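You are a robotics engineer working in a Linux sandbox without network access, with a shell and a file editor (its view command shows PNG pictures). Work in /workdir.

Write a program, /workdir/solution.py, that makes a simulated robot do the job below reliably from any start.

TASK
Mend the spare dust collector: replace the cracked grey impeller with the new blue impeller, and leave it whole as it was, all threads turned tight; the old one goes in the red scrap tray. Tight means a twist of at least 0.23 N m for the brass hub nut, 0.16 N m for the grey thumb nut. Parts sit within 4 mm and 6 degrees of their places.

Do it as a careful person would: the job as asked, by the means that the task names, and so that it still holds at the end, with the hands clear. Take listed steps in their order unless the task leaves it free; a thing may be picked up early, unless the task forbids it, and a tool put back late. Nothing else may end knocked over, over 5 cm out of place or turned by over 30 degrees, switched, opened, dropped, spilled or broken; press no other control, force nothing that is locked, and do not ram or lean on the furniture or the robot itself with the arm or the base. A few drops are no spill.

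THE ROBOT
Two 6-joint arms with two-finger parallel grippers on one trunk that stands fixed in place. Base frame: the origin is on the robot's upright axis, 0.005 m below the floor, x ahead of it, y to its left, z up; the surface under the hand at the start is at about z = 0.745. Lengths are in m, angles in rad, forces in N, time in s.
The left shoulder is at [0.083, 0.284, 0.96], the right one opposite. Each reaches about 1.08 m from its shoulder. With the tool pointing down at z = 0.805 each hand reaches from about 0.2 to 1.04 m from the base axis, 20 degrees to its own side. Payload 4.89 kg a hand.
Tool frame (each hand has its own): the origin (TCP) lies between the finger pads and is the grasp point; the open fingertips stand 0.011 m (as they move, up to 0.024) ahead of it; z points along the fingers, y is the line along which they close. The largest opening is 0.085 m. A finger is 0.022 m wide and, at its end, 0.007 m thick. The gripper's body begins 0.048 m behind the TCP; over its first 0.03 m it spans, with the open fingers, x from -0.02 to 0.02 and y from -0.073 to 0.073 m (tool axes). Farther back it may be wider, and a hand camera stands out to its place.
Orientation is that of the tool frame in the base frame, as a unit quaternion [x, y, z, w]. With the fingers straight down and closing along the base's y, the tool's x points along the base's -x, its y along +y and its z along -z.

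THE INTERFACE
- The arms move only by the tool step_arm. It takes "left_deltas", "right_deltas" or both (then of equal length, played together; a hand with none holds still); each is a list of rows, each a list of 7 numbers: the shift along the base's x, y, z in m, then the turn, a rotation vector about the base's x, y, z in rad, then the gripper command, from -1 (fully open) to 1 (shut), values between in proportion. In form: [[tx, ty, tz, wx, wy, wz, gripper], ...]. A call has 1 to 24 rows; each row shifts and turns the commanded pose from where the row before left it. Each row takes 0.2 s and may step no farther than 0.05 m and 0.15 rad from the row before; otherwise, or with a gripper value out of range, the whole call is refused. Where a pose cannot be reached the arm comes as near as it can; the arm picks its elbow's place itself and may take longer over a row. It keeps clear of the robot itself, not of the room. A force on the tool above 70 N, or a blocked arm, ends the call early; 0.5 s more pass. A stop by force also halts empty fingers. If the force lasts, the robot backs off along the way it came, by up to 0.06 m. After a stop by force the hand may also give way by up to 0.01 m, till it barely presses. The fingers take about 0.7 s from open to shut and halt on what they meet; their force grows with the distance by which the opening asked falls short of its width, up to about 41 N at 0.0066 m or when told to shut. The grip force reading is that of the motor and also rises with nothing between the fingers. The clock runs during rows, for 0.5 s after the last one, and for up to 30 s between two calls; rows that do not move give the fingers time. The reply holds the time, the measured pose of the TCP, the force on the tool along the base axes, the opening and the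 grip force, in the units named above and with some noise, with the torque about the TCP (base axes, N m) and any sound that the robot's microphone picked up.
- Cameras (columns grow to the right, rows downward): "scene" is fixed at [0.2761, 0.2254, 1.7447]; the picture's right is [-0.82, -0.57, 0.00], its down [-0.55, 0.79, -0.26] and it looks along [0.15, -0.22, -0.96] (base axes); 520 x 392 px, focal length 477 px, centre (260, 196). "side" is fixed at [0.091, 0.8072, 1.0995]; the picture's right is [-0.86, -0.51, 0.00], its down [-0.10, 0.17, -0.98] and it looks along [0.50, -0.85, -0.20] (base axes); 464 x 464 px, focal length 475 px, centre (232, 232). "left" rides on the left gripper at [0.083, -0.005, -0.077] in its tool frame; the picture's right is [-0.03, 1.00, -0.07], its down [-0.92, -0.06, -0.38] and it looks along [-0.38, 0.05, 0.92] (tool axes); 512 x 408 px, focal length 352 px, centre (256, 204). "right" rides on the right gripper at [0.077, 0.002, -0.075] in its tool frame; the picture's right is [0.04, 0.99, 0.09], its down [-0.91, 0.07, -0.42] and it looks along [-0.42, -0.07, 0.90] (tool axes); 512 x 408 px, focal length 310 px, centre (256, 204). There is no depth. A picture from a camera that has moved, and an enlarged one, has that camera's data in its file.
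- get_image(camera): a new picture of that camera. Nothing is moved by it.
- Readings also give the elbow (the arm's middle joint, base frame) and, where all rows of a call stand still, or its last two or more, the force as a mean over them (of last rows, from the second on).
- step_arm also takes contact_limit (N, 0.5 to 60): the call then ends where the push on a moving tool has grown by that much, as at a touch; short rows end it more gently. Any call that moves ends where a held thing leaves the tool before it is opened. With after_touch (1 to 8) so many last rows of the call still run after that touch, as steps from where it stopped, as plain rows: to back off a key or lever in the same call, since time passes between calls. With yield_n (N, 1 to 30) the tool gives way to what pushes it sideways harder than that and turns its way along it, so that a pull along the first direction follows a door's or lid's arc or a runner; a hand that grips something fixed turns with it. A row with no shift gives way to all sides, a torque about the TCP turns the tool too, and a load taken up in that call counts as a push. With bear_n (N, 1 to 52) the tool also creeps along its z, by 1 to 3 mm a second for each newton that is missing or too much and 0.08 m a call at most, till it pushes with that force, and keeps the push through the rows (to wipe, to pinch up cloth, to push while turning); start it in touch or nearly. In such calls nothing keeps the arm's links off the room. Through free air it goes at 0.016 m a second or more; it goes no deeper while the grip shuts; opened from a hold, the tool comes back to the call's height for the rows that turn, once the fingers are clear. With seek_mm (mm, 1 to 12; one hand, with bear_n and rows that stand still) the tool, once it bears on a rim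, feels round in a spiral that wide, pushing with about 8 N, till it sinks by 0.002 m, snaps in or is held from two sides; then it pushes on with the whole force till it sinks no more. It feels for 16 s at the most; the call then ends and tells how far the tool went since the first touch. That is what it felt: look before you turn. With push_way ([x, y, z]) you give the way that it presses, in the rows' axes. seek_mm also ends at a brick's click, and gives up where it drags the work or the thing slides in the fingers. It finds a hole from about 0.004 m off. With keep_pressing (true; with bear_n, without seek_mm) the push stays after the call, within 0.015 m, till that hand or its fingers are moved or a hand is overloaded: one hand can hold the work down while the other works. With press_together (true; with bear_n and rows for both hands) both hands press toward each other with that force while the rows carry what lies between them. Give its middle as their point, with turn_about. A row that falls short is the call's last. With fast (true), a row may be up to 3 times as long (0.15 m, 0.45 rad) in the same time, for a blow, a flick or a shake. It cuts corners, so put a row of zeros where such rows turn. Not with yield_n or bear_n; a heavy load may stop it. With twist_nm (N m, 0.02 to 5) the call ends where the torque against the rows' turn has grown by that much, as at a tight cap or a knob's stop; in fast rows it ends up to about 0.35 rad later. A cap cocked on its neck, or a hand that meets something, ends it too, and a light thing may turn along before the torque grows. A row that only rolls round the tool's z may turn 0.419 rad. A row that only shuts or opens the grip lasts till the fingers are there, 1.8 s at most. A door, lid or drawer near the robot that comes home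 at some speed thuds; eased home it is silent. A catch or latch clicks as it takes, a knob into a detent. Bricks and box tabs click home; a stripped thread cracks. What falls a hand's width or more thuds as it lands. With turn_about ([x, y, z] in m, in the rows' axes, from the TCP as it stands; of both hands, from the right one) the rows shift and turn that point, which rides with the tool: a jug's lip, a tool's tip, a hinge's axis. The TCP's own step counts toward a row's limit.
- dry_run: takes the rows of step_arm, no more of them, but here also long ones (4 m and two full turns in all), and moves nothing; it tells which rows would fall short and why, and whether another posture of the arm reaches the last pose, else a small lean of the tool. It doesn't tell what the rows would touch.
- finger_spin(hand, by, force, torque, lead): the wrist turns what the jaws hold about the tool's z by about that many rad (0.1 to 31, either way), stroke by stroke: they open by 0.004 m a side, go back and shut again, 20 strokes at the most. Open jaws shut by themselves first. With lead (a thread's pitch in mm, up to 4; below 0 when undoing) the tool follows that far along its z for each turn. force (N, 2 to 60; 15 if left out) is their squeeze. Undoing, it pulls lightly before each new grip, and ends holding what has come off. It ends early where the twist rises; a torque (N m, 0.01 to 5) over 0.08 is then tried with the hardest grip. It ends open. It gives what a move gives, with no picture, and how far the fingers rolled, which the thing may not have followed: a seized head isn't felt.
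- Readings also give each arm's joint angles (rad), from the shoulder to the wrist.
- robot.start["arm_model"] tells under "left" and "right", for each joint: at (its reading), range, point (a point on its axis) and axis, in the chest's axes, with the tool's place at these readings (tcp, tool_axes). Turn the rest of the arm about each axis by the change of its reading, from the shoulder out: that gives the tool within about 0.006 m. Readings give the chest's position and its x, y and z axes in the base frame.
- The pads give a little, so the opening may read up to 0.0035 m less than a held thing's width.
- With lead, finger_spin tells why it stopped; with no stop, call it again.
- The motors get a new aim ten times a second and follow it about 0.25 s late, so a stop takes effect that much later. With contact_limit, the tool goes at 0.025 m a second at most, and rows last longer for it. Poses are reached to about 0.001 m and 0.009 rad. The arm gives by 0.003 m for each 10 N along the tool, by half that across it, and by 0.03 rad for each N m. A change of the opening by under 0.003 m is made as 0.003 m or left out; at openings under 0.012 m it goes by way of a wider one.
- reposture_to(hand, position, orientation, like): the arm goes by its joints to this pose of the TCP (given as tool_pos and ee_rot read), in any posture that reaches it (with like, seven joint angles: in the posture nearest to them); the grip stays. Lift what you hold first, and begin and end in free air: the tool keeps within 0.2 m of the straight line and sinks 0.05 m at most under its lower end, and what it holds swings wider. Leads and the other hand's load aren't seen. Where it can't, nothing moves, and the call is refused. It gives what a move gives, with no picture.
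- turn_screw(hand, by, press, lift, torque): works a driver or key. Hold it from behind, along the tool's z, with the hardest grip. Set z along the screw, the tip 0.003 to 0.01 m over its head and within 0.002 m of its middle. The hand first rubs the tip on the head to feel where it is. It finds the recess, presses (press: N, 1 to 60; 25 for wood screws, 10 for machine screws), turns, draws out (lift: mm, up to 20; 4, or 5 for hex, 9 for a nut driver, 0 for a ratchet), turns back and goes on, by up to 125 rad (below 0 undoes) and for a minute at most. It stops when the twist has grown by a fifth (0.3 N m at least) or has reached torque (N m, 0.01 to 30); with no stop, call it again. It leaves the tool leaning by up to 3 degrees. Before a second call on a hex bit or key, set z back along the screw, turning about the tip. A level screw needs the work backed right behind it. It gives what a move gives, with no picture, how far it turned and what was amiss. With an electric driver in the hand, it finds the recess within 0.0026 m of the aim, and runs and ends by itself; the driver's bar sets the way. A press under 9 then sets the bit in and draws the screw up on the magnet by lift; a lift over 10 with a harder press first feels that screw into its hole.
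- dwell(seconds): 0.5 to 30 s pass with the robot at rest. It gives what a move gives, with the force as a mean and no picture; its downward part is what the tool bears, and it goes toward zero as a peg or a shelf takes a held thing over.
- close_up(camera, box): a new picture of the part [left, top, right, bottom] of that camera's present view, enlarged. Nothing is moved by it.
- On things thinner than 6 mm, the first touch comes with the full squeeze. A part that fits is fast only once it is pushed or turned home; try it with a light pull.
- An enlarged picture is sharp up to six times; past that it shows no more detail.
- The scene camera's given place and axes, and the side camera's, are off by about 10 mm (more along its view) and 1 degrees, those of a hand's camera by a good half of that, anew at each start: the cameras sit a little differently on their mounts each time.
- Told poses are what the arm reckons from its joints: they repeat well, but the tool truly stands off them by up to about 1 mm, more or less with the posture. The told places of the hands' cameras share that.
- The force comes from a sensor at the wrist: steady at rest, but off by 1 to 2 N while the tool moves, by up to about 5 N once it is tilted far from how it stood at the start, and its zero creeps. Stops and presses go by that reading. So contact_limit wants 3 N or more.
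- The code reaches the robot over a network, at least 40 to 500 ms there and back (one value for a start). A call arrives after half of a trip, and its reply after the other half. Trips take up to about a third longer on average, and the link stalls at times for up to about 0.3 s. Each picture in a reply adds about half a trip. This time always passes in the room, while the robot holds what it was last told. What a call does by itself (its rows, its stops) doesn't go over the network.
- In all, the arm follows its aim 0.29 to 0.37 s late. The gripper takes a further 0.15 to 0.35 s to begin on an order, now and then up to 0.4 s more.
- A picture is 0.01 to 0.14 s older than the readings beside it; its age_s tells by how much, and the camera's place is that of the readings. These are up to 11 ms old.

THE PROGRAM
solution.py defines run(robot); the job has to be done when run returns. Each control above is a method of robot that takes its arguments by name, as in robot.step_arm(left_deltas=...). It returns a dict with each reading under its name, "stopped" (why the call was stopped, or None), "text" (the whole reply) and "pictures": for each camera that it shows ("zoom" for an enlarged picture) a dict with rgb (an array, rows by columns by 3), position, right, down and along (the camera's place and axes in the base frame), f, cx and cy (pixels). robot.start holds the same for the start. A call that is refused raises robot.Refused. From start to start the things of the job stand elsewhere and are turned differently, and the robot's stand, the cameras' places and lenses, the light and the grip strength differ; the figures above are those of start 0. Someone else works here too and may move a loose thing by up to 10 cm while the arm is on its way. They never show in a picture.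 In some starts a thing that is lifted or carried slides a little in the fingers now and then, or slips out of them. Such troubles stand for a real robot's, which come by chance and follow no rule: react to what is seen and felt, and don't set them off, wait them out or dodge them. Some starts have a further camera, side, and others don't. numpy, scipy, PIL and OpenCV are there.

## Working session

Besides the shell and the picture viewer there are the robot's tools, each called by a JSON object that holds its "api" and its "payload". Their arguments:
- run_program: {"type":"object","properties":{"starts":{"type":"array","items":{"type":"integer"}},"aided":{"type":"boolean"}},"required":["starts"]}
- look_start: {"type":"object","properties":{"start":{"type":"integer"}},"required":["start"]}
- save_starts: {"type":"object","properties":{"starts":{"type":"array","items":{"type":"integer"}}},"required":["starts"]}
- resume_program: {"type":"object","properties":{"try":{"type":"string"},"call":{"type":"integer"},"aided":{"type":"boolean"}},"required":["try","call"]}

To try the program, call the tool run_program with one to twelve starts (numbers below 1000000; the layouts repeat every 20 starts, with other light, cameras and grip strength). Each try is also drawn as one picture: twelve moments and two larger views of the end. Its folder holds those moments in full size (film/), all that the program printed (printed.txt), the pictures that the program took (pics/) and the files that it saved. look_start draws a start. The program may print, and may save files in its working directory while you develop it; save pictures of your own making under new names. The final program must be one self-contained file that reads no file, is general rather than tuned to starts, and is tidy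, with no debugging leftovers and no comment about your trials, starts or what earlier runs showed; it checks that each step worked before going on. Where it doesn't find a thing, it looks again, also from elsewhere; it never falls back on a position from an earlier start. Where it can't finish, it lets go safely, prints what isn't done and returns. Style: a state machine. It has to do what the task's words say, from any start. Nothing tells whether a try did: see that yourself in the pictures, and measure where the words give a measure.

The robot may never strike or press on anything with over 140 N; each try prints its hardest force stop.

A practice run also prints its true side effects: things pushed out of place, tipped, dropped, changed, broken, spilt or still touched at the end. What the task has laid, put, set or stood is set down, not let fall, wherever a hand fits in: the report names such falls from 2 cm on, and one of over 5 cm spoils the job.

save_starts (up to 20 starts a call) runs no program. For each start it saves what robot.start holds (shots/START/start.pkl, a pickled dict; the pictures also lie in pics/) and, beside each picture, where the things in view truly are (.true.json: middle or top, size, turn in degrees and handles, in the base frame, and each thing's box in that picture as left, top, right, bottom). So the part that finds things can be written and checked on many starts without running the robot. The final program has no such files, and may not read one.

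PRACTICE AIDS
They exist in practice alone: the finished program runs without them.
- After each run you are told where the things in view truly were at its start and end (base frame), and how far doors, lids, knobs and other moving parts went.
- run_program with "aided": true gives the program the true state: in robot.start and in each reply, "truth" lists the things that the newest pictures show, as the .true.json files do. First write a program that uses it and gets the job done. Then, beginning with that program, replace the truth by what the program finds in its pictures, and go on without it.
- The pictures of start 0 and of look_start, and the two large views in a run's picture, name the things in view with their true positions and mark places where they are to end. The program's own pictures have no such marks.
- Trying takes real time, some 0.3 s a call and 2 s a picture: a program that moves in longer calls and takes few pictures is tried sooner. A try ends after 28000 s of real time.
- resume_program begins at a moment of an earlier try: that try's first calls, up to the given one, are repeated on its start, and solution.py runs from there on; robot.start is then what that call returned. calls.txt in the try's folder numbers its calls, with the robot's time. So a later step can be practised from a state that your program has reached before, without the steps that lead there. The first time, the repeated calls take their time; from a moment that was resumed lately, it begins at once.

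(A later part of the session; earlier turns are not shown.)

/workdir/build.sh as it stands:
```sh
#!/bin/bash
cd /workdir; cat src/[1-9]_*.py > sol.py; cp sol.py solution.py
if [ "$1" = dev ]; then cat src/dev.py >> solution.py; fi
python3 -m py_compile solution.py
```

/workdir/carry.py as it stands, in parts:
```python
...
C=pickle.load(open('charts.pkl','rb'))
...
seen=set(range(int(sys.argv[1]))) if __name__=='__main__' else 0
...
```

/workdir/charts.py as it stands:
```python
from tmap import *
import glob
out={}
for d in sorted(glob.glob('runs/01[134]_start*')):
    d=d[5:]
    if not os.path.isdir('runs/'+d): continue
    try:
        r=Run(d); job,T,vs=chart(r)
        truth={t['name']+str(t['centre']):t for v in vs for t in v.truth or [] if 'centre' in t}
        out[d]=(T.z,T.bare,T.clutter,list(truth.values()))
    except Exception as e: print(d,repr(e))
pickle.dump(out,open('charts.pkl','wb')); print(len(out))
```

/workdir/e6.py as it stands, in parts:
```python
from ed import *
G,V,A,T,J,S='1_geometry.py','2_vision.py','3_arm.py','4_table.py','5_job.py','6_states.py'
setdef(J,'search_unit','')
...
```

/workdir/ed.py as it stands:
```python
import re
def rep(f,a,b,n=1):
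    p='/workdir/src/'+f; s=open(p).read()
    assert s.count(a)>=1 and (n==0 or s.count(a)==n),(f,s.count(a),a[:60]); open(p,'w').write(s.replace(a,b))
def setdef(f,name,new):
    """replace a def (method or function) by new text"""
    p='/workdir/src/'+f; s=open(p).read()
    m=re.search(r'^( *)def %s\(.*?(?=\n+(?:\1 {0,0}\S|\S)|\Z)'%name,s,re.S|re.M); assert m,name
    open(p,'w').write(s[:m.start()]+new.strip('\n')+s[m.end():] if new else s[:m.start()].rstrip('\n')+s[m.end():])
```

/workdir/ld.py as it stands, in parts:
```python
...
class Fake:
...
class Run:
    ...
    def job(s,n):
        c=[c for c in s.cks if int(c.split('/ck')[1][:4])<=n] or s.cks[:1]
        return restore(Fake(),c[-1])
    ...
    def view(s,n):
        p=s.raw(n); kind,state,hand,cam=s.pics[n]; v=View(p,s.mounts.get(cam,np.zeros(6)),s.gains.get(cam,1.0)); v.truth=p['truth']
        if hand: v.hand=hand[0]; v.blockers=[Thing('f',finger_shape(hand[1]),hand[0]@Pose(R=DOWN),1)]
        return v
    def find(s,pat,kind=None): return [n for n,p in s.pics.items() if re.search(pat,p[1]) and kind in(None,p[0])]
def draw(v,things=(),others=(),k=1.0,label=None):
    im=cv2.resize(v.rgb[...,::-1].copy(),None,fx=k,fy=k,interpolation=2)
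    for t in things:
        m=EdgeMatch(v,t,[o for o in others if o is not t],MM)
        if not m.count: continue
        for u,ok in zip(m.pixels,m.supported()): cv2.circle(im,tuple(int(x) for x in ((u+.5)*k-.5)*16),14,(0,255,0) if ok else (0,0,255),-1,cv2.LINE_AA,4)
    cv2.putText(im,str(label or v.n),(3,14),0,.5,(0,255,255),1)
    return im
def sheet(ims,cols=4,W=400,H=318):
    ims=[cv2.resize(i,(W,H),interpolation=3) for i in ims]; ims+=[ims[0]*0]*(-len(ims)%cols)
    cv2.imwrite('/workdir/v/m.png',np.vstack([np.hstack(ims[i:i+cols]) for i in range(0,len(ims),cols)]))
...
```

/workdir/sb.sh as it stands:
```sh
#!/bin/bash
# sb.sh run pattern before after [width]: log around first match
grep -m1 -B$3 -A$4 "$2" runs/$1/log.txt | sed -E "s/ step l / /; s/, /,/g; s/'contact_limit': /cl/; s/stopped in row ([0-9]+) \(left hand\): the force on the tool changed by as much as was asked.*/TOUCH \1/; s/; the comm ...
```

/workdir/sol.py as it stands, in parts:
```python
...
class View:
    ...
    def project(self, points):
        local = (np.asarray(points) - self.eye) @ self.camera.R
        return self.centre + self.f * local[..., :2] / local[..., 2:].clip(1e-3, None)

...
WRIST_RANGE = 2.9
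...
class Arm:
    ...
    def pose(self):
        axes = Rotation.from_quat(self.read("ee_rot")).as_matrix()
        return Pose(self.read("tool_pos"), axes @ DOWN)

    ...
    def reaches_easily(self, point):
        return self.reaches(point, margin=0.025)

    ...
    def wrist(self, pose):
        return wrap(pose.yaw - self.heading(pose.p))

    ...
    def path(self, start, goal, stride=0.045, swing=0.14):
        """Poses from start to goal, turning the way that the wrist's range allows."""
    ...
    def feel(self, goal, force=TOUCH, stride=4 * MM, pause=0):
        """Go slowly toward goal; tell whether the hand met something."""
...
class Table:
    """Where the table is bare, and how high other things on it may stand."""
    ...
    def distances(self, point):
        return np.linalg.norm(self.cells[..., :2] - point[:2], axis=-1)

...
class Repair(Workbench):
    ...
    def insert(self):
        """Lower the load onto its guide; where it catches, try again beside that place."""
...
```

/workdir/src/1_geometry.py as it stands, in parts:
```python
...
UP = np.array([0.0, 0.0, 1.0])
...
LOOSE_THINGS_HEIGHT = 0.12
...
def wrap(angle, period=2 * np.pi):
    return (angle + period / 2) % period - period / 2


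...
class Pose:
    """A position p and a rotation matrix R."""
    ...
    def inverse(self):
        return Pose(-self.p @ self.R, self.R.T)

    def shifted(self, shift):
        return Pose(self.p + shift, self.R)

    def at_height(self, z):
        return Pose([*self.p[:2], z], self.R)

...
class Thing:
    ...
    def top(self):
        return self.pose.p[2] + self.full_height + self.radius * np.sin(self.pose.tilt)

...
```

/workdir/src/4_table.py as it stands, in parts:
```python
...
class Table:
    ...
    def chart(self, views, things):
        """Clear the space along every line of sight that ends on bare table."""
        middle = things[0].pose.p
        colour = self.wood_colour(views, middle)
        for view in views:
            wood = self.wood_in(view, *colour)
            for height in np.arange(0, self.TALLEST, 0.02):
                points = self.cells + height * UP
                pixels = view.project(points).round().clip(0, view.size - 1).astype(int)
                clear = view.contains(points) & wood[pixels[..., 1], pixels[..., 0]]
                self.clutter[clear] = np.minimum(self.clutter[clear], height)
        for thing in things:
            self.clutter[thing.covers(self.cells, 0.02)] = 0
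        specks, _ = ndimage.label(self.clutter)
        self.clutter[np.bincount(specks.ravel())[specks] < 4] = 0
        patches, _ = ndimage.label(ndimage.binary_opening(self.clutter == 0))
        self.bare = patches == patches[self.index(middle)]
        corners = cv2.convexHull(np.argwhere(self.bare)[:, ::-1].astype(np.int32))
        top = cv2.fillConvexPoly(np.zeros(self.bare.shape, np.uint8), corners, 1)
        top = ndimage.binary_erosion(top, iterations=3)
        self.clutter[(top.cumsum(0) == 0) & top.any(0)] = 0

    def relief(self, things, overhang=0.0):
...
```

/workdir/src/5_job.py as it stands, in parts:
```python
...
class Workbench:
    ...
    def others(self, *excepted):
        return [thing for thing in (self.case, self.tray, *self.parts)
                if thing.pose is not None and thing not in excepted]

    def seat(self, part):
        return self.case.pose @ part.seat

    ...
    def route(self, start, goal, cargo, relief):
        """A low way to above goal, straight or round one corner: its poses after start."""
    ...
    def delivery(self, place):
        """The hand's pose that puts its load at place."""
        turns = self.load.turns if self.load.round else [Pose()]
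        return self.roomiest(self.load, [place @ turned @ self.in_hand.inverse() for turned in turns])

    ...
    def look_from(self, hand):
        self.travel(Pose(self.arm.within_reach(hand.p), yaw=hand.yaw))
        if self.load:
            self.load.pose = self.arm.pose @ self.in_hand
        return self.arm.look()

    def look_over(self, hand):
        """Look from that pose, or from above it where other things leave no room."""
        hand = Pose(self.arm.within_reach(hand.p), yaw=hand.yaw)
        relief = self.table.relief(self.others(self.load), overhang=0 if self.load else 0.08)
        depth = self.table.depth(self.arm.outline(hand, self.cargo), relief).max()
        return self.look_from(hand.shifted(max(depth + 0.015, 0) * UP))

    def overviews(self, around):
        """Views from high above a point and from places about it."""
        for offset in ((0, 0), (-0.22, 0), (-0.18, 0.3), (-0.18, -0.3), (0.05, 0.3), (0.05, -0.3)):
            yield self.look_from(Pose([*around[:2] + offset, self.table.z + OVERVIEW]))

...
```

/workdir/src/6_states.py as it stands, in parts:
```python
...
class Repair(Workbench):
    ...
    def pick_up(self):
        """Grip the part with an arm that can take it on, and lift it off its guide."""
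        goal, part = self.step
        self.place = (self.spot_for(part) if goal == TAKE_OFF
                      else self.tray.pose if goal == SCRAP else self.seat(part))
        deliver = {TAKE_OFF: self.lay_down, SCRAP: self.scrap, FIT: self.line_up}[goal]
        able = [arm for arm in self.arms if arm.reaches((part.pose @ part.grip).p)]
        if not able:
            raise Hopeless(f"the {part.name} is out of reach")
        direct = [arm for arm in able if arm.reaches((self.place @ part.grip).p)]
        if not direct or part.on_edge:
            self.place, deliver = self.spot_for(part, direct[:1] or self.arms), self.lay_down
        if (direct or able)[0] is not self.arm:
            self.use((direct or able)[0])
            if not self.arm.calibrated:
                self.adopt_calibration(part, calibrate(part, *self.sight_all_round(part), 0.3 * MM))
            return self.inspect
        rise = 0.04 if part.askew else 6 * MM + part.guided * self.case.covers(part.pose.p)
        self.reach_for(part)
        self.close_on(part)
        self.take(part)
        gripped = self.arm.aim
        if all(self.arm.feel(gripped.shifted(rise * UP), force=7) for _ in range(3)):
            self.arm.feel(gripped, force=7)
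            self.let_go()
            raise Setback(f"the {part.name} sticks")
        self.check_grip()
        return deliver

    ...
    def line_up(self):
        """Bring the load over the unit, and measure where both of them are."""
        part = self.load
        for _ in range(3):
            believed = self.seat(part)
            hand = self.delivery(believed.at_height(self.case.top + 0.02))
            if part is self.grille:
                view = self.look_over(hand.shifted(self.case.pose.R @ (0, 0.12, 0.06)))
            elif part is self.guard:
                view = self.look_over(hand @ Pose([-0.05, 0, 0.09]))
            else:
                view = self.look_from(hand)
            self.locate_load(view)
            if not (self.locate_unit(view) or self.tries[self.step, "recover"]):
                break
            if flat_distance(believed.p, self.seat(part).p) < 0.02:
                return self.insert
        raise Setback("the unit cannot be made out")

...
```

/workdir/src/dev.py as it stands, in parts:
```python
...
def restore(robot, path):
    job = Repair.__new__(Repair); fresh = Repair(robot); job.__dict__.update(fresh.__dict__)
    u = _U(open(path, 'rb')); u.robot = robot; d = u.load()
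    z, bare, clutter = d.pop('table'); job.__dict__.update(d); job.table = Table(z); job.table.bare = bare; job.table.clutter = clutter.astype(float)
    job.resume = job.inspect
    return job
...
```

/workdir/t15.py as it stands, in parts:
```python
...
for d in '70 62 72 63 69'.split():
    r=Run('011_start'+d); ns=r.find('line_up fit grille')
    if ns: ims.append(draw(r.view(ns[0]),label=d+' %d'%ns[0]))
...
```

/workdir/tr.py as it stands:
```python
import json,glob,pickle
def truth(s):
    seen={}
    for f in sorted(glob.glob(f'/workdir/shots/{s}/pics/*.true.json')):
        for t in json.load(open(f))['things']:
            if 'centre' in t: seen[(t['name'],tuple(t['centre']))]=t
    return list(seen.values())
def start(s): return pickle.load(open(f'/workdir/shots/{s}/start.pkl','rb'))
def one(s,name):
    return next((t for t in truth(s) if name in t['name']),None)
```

View /workdir/v/m.png

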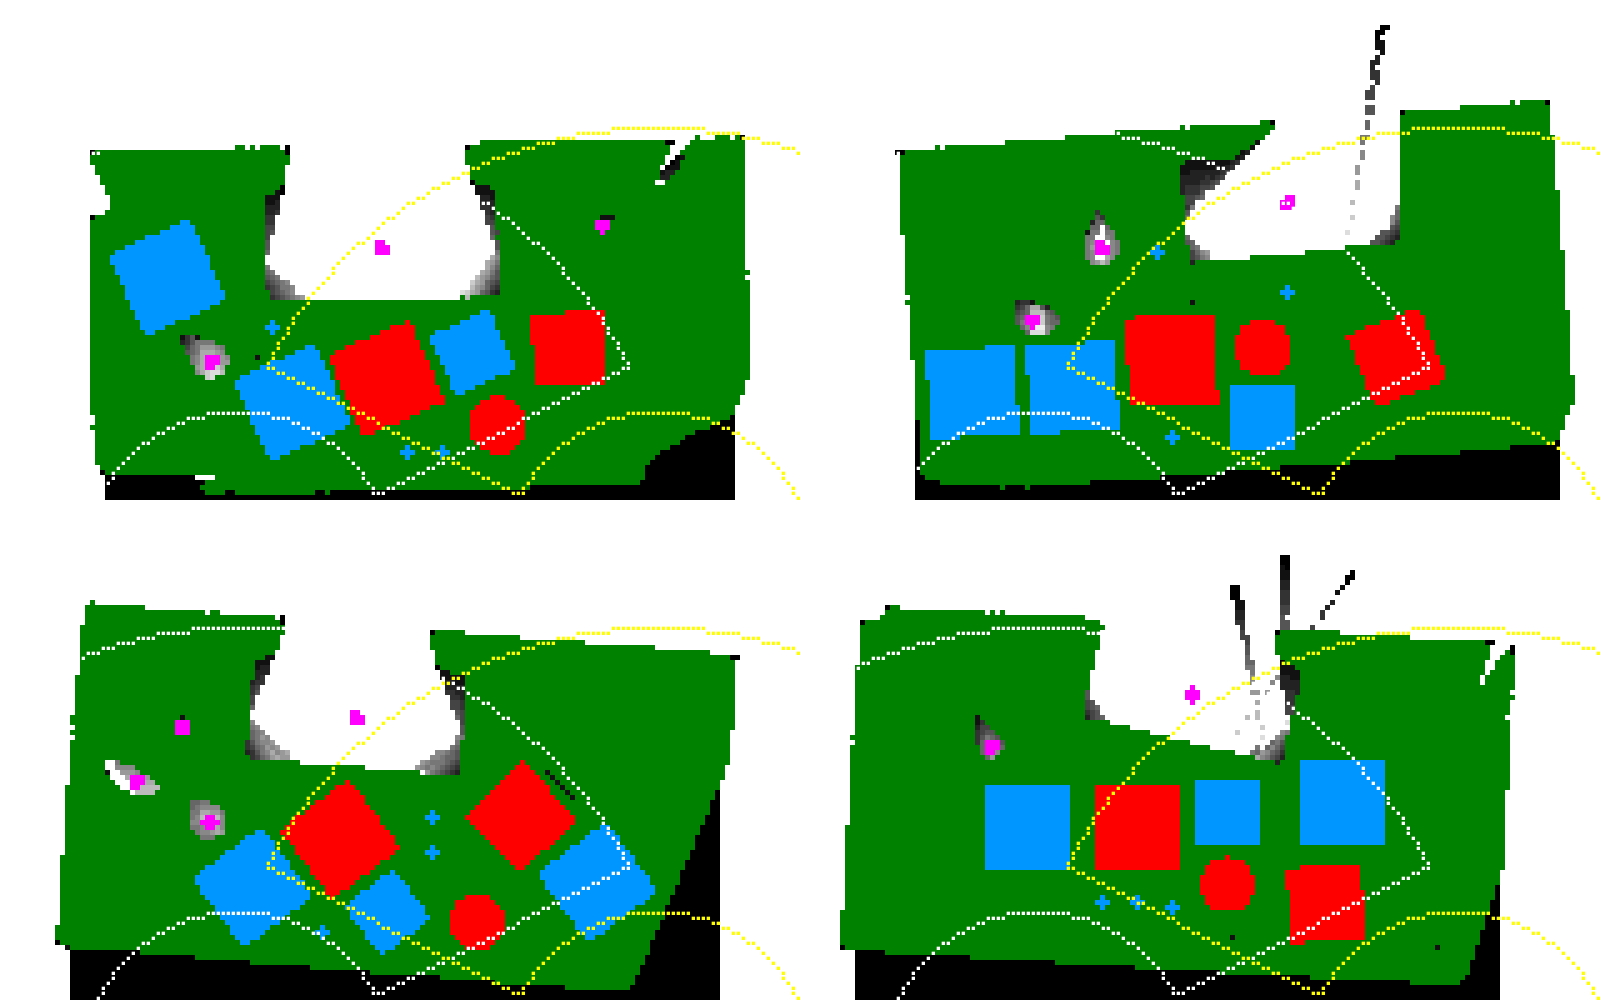

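```bash
cd /workdir && cat > dis.py <<'EOF'
from carry import *
rows=[]
for d,(z,b,c,truth) in C.items():
    T=Table(z); seen=set()
    for t in truth:
        if any(k in t['name'] for k in ('case','nut','grille','filter','guard','impeller','tray','leaflet')) or t['name'] in seen: continue
        seen.add(t['name']); D=T.distances(np.array(t['centre']))
        rows.append((t['name'],t.get('size'),d[9:],round(100*(t['foot_top_z'][1]-t['foot_top_z'][0])),round(100*c[D<.016].max()),int((~b[D<.05]).sum())))
import itertools
for n,g in itertools.groupby(sorted(rows),lambda r:r[0]):
    g=list(g); print(n,g[0][1],' '.join('%s:%d/%d(%d)'%r[2:] for r in g))
EOF
mv dis.py distr.py; python3 distr.py; python3 - <<'EOF'
import sys; sys.path.insert(0,'/workdir')
from ld import *
ims=[]
for d in ('014_start85','014_start90','015_start103','014_start98','014_start97','014_start99','014_start93'):
    r=Run(d); k=0
    for n in r.find('chart','left'):
        v=r.view(n)
        for t in v.truth or []:
            if 'brush' in t['name'] and 'centre' in t and k<3:
                u=v.project(np.array(t['centre'])).astype(int)
                if 40<u[0]<470 and 40<u[1]<370:
                    im=cv2.copyMakeBorder(v.rgb[...,::-1],70,70,70,70,0)[u[1]:u[1]+140,u[0]:u[0]+140]; ims.append(im); k+=1
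sheet(ims[:12],6,260,260)
EOF
```

```text
bag of cotton pads [0.12, 0.059, 0.2] 63:20/26(46) 69:20/30(47) 70:20/30(43) 83:20/24(45) 89:20/30(45) 90:20/30(38) 96:20/30(57) 97:20/24(41)
dusting brush [0.03, 0.03, 0.121] 63:12/30(12) 65:12/2(1) 65:12/4(3) 70:12/14(12) 78:12/14(7) 83:12/30(10) 85:12/4(7) 90:12/14(9) 94:12/30(11) 98:12/14(8)
hand gel pump bottle [0.074, 0.072, 0.205] 65:21/24(45) 65:21/24(50) 68:20/30(47) 68:20/30(47) 70:20/24(48) 85:21/24(49) 88:20/30(47) 90:20/24(46) 97:21/30(60) 99:20/30(57)
polish remover bottle [0.048, 0.048, 0.136] 63:14/30(47) 72:14/16(24) 83:14/30(33) 92:14/16(29) 93:14/18(20) 94:14/30(27)
small spray bottle [0.099, 0.052, 0.225] 62:22/30(51) 66:22/30(76) 68:22/28(47) 68:22/28(49) 71:22/30(26) 71:22/30(39) 82:22/30(52) 84:22/30(59) 86:22/0(76) 88:22/28(47) 91:22/26(38)
```

View /workdir/v/m.png

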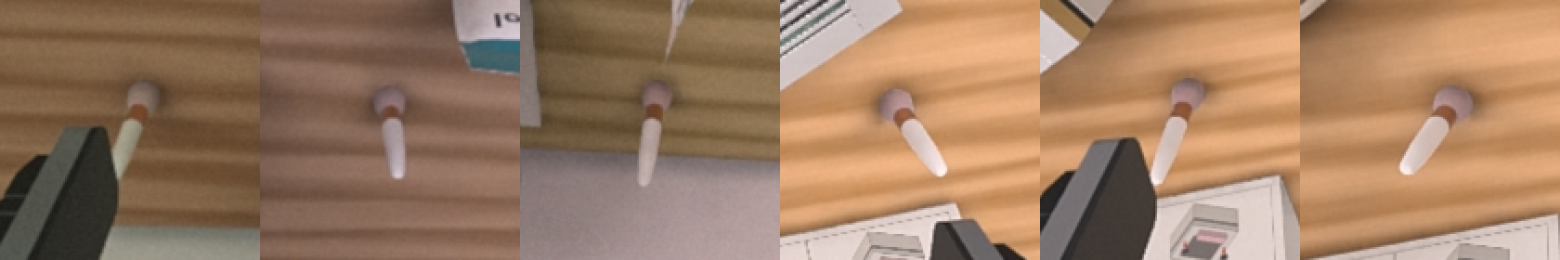

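```bash
cd /workdir && python3 - <<'EOF'
from ed import *
rep('4_table.py','''        specks, _ = ndimage.label(self.clutter)
        self.clutter[np.bincount(specks.ravel())[specks] < 4] = 0
''','''        self.clutter = np.maximum(self.clutter, LOOSE_THINGS_HEIGHT * (self.clutter > 0))
''')
rep('4_table.py','''        self.clutter[(top.cumsum(0) == 0) & top.any(0)] = 0
''','''        before_table = (top.cumsum(0) == 0) & top.any(0) & (self.cells[..., 0] < middle[0] - 0.1)
        self.clutter[before_table] = 0
''')
EOF
./build.sh dev
sed -i "s/runs\/01\[134\]_start/runs\/01[345]_start/" charts.py; python3 charts.py; python3 carry.py 0
```

```text
36
start100 0 13  13  12  12  12  12  12  12  3s
start101 1 13  13  12  12  12  12  12  12  12s
start102 2 13  13  12  12  12  12* 12  12  7s
start103 3 13  13  12  12  31  12  12  12  11s
start104 4 13  13  12  12  12  12  12  12  3s
start105 5 13  13  12  12  28* 12  12  12  9s
start106 6 13  13  14  12  14* 12  12  12  3s
start107 7 14  14  13  13  13  13  13  13  3s
start108 8 13  13  12* 12  14* 14  12  12  11s
start109 9 13  13  12  12  12  12  12  12  4s
start90 10 13  13  12  12  12  12  12  12  6s
start111 11 14  14  13  13  13  13  13  13  3s
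start92 12 13  13  12  12  12* 12  12  12  5s
start93 13 13  13  14  14  14* 12* 12  12  17s
start94 14 13  13  12  12  12  12  12  12  3s
start115 15 14  13  12  12  14  12  14  12  3s
start96 16 13  13  12  12  14* 12  12  12  5s
start97 17 13  13  12  12  12  12  12  12  11s
start98 18 14  13  12  12  14* 12  12  14  7s
start99 19 13  13  14  13  14* 13  13  14  6s
```

```bash
cd /workdir && ./build.sh dev && python3 -c "import solution" && ./sb.sh 015_start104 "grille sticks" 9 0 175 | grep -v "^ T"; for s in 104 108; do ./sb.sh 015_start$s "cannot be made out" 1 0 150; done; ./sb.sh 015_start115 "no longer where" 8 0 150 | grep -v "^ #"
```

```text
 #532 950 n7 d[0.3,0.1,-27.9] w0.00 {cl5} [0.4205,0.2731,0.7995] y-45.3 t0.5 F [0.9,-0.3,0.4] T [0.02,0.11,-0.01] g 0.05 0.0 
 #533 951 n1 d[1.1,-0.3,-0.3] w-0.00 [0.4219,0.2729,0.7986] y-45.3 t0.2 F [1.1,-0.8,0.6] T [0.08,0.14,0.0] g 0.05 0.0 
 #534 953 n6 d[0.0,0.0,-22.1] w-0.00 {cl3.0} [0.4222,0.2728,0.7774] y-45.3 t0.2 F [1.1,-0.5,0.7] T [0.07,0.14,0.0] g 0.05 0.1 
 #535 954 n1 d[0.0,0.0,0.0] w0.00 [0.4222,0.2728,0.7776] y-45.3 t0.1 F [1.4,-0.6,0.5] T [0.02,0.2,-0.01] g 0.0288 56.2 
 #536 955 n2 d[0.0,0.0,6.0] w0.00 {cl7} [0.4222,0.2728,0.7776] y-45.3 t0.2 F [1.6,-0.6,0.2] T [0.01,0.23,-0.02] g 0.0288 55.2 TOUCH 1
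 #537 956 n2 d[-0.1,-0.2,5.4] w-0.00 {cl7} [0.4222,0.2728,0.7773] y-45.3 t0.1 F [1.8,-0.7,0.3] T [-0.03,0.23,-0.04] g 0.0288 55.2 TOUCH 1
 #538 957 n2 d[-0.1,-0.2,5.7] w-0.00 {cl7} [0.4223,0.2728,0.7774] y-45.3 t0.2 F [1.9,-0.2,0.1] T [-0.03,0.28,-0.03] g 0.0288 56.0 TOUCH 1
 #539 958 n1 d[-0.2,-0.2,-0.4] w-0.00 {cl7} [0.4222,0.2726,0.7775] y-45.3 t0.3 F [1.4,-0.7,-0.2] T [0.03,0.22,-0.01] g 0.0288 55.4 TOUCH 1
 #540 959 n1 d[0.0,0.0,0.0] w0.00 [0.4223,0.2726,0.7775] y-45.3 t0.1 F [0.8,-0.6,0.0] T [0.07,0.09,-0.02] g 0.05 0.0 
Setback: the grille sticks
 fit fan guard #510 dof3 [0.5627 0.1149 0.7986] yaw -45.2 tilt 0.0 sup 0.00 paint 0.00 share 0.00 moved [2.2 2.2 0. ]
Setback: the unit cannot be made out
 fit fan guard #491 dof3 [0.4738 0.1522 0.8076] yaw -87.3 tilt 0.0 sup 1.00 paint 1.00 share 0.01 moved [-0. 0.1 0. ]
Setback: the unit cannot be made out
 fit cracked impeller #340 dof3 [ 0.7214 -0.01 0.7372] yaw -157.7 tilt 0.0 sup 0.91 paint 1.00 share 1.00 moved [0.3 0.1 0. ]
STATE pick_up scrap cracked impeller t=668 call=340 cpu=49
 T cracked grey impeller [0.718,-0.042,0.747] -158.0 0 [0.737,0.758]
 fit cracked impeller #342 dof3 [ 0.7229 -0.0096 0.7372] yaw -159.0 tilt 0.0 sup 0.13 paint 0.44 share 0.94 moved [1.5 0.4 0. ]
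Setback: the cracked impeller is no longer where it was
```

```bash
cd /workdir && python3 - <<'EOF'
from ld import *
ims=[]
for d in ('104','108','100','103','106','107','109','111'):
    r=Run('015_start'+d); n=r.find('line_up fit grille','left')[0]; v=r.view(n); j=r.job(n)
    ims.append(draw(v,label='%s f%d h%.2f'%(d,v.f,v.hand.p[2]-j.table.z)))
sheet(ims,4,380,300)
EOF
grep -h -A22 "STATE line_up fit grille" runs/01[45]_start*/log.txt | grep "fit fan guard" | sed -E 's/.*sup/sup/' | cut -c1-60 | awk '{printf "%s/%s ", $2, $6}'
```

```text
1.00/0.38 1.00/0.21 1.00/0.43 1.00/0.24 1.00/0.27 1.00/0.24 1.00/0.25 1.00/0.29 1.00/0.24 1.00/0.23 
```

View /workdir/v/m.png

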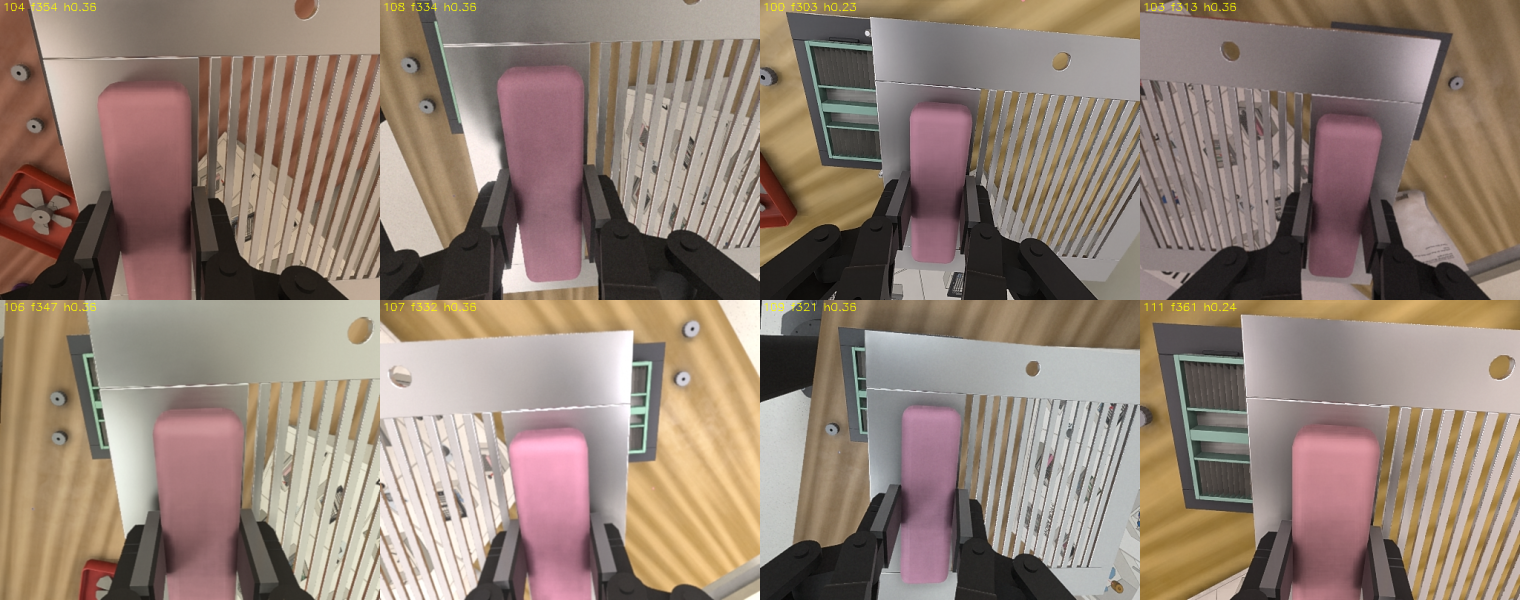

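```bash
cd /workdir && python3 - <<'EOF'
from ed import *
rep('5_job.py','''    def overviews(self, around):''','''    def pose_beside(self, hand, offset):
        """The hand's pose over the unit, shifted by offset and swung round to where it can stay low."""
        arm, relief = self.arm, self.table.relief(self.others(self.load))

        def cost(pose):
            ways = [self.route(a, b, self.cargo, relief) for a, b in ((arm.aim, pose), (pose, hand))]
            return (not arm.reaches_easily(pose.p) or abs(arm.wrist(pose)) > WRIST_RANGE,
                    max(pose.p[2], *(way[0].p[2] for way in ways)))

        return min((self.case.pose @ Pose(yaw=angle) @ self.case.pose.inverse() @ hand.shifted(offset)
                    for angle in sorted(np.linspace(-2.8, 2.8, 15), key=abs)), key=cost)

    def overviews(self, around):''')
rep('6_states.py','''                view = self.look_over(hand.shifted(self.case.pose.R @ (0, 0.12, 0.06)))
            elif part is self.guard:
                view = self.look_over(hand @ Pose([-0.05, 0, 0.09]))
            else:
                view = self.look_from(hand)
''','''                hand = self.pose_beside(hand, self.case.pose.R @ (0, 0.12, 0.05))
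            elif part is self.guard:
                hand = self.pose_beside(hand, hand.R @ (-0.05, 0, 0.09))
            view = self.look_over(hand)
''')
rep('6_states.py','''if all(self.arm.feel(gripped.shifted(rise * UP), force=7) for _ in range(3)):''','''if all(self.arm.feel(gripped.shifted(rise * UP), force) for force in (7, 10, 15)):''')
EOF
./build.sh dev; python3 - <<'EOF'
from ld import *
for d in sorted(glob.glob('runs/01[45]_start*')):
    r=Run(d[5:]); out=[]
    for name in ('grille','fan guard'):
        ns=r.find('line_up fit '+name,'left')
        if not ns: continue
        ck=[c for c in r.cks if 'line_up' in c and int(c.split('/ck')[1][:4])<ns[0]][-1]; j=restore(Fake(),ck); t=time.time()
        hand=j.delivery(j.seat(j.load).at_height(j.case.top+.02)); rel=j.table.relief(j.others(j.load))
        p=j.pose_beside(hand,j.case.pose.R@(0,.12,.05) if name=='grille' else hand.R@(-.05,0,.09))
        out.append('%4.0f deg z %.2f %.2f %.2f %.0fs'%(np.degrees(wrap(p.yaw-hand.yaw)),p.p[2]-j.table.z,*[j.route(a,b,j.cargo,rel)[0].p[2]-j.table.z for a,b in ((j.arm.aim,p),(p,hand))],time.time()-t))
    print(d[14:].rjust(3),' | '.join(out))
EOF
```

```text
 85    0 deg z 0.23 0.36 0.36 0s |   69 deg z 0.25 0.15 0.15 0s
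 88   23 deg z 0.23 0.34 0.17 1s |   69 deg z 0.24 0.15 0.15 0s
 90  -69 deg z 0.22 0.22 0.17 1s |   69 deg z 0.24 0.15 0.15 0s
 91  160 deg z 0.23 0.17 0.17 0s |   69 deg z 0.25 0.15 0.15 0s
 92  -92 deg z 0.22 0.16 0.16 0s |    0 deg z 0.24 0.14 0.14 1s
 93  160 deg z 0.23 0.17 0.17 0s |    0 deg z 0.24 0.15 0.15 1s
 94 -160 deg z 0.22 0.16 0.16 0s |    0 deg z 0.24 0.14 0.14 0s
 95 
 96   46 deg z 0.23 0.17 0.17 0s |   69 deg z 0.25 0.15 0.15 0s
 97  -92 deg z 0.23 0.30 0.17 1s |    0 deg z 0.24 0.15 0.15 0s
 98 -115 deg z 0.22 0.17 0.17 0s |    0 deg z 0.24 0.18 0.15 0s
 99  138 deg z 0.23 0.17 0.17 1s |    0 deg z 0.25 0.16 0.15 1s
100  160 deg z 0.22 0.16 0.16 0s |   69 deg z 0.24 0.14 0.14 0s
101    0 deg z 0.24 0.15 0.15 0s
102 
103  138 deg z 0.22 0.16 0.16 0s | -138 deg z 0.24 0.34 0.14 1s
104  160 deg z 0.22 0.17 0.17 0s |    0 deg z 0.24 0.15 0.15 0s
105 
106  -23 deg z 0.22 0.17 0.17 0s |    0 deg z 0.24 0.15 0.15 0s
107 -160 deg z 0.23 0.17 0.17 0s |   69 deg z 0.25 0.15 0.15 0s
108 -138 deg z 0.23 0.32 0.17 1s |    0 deg z 0.24 0.15 0.15 0s
109  160 deg z 0.22 0.17 0.17 0s |   69 deg z 0.24 0.15 0.15 0s
111  160 deg z 0.23 0.17 0.17 0s |    0 deg z 0.25 0.15 0.15 0s
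115   92 deg z 0.22 0.17 0.17 0s |   69 deg z 0.24 0.15 0.15 0s
```

```bash
cd /workdir && python3 - <<'EOF'
from ed import *
rep('5_job.py','''                    max(pose.p[2], *(way[0].p[2] for way in ways)))
''','''                    max(pose.p[2], *(way[0].p[2] for way in ways)) + 0.01 * abs(wrap(pose.yaw - hand.yaw)))
''')
rep('5_job.py','sorted(np.linspace(-2.8, 2.8, 15), key=abs)','np.linspace(-2.8, 2.8, 15)')
EOF
./build.sh dev; python3 -c "import solution"
```

```text
(no output)
```

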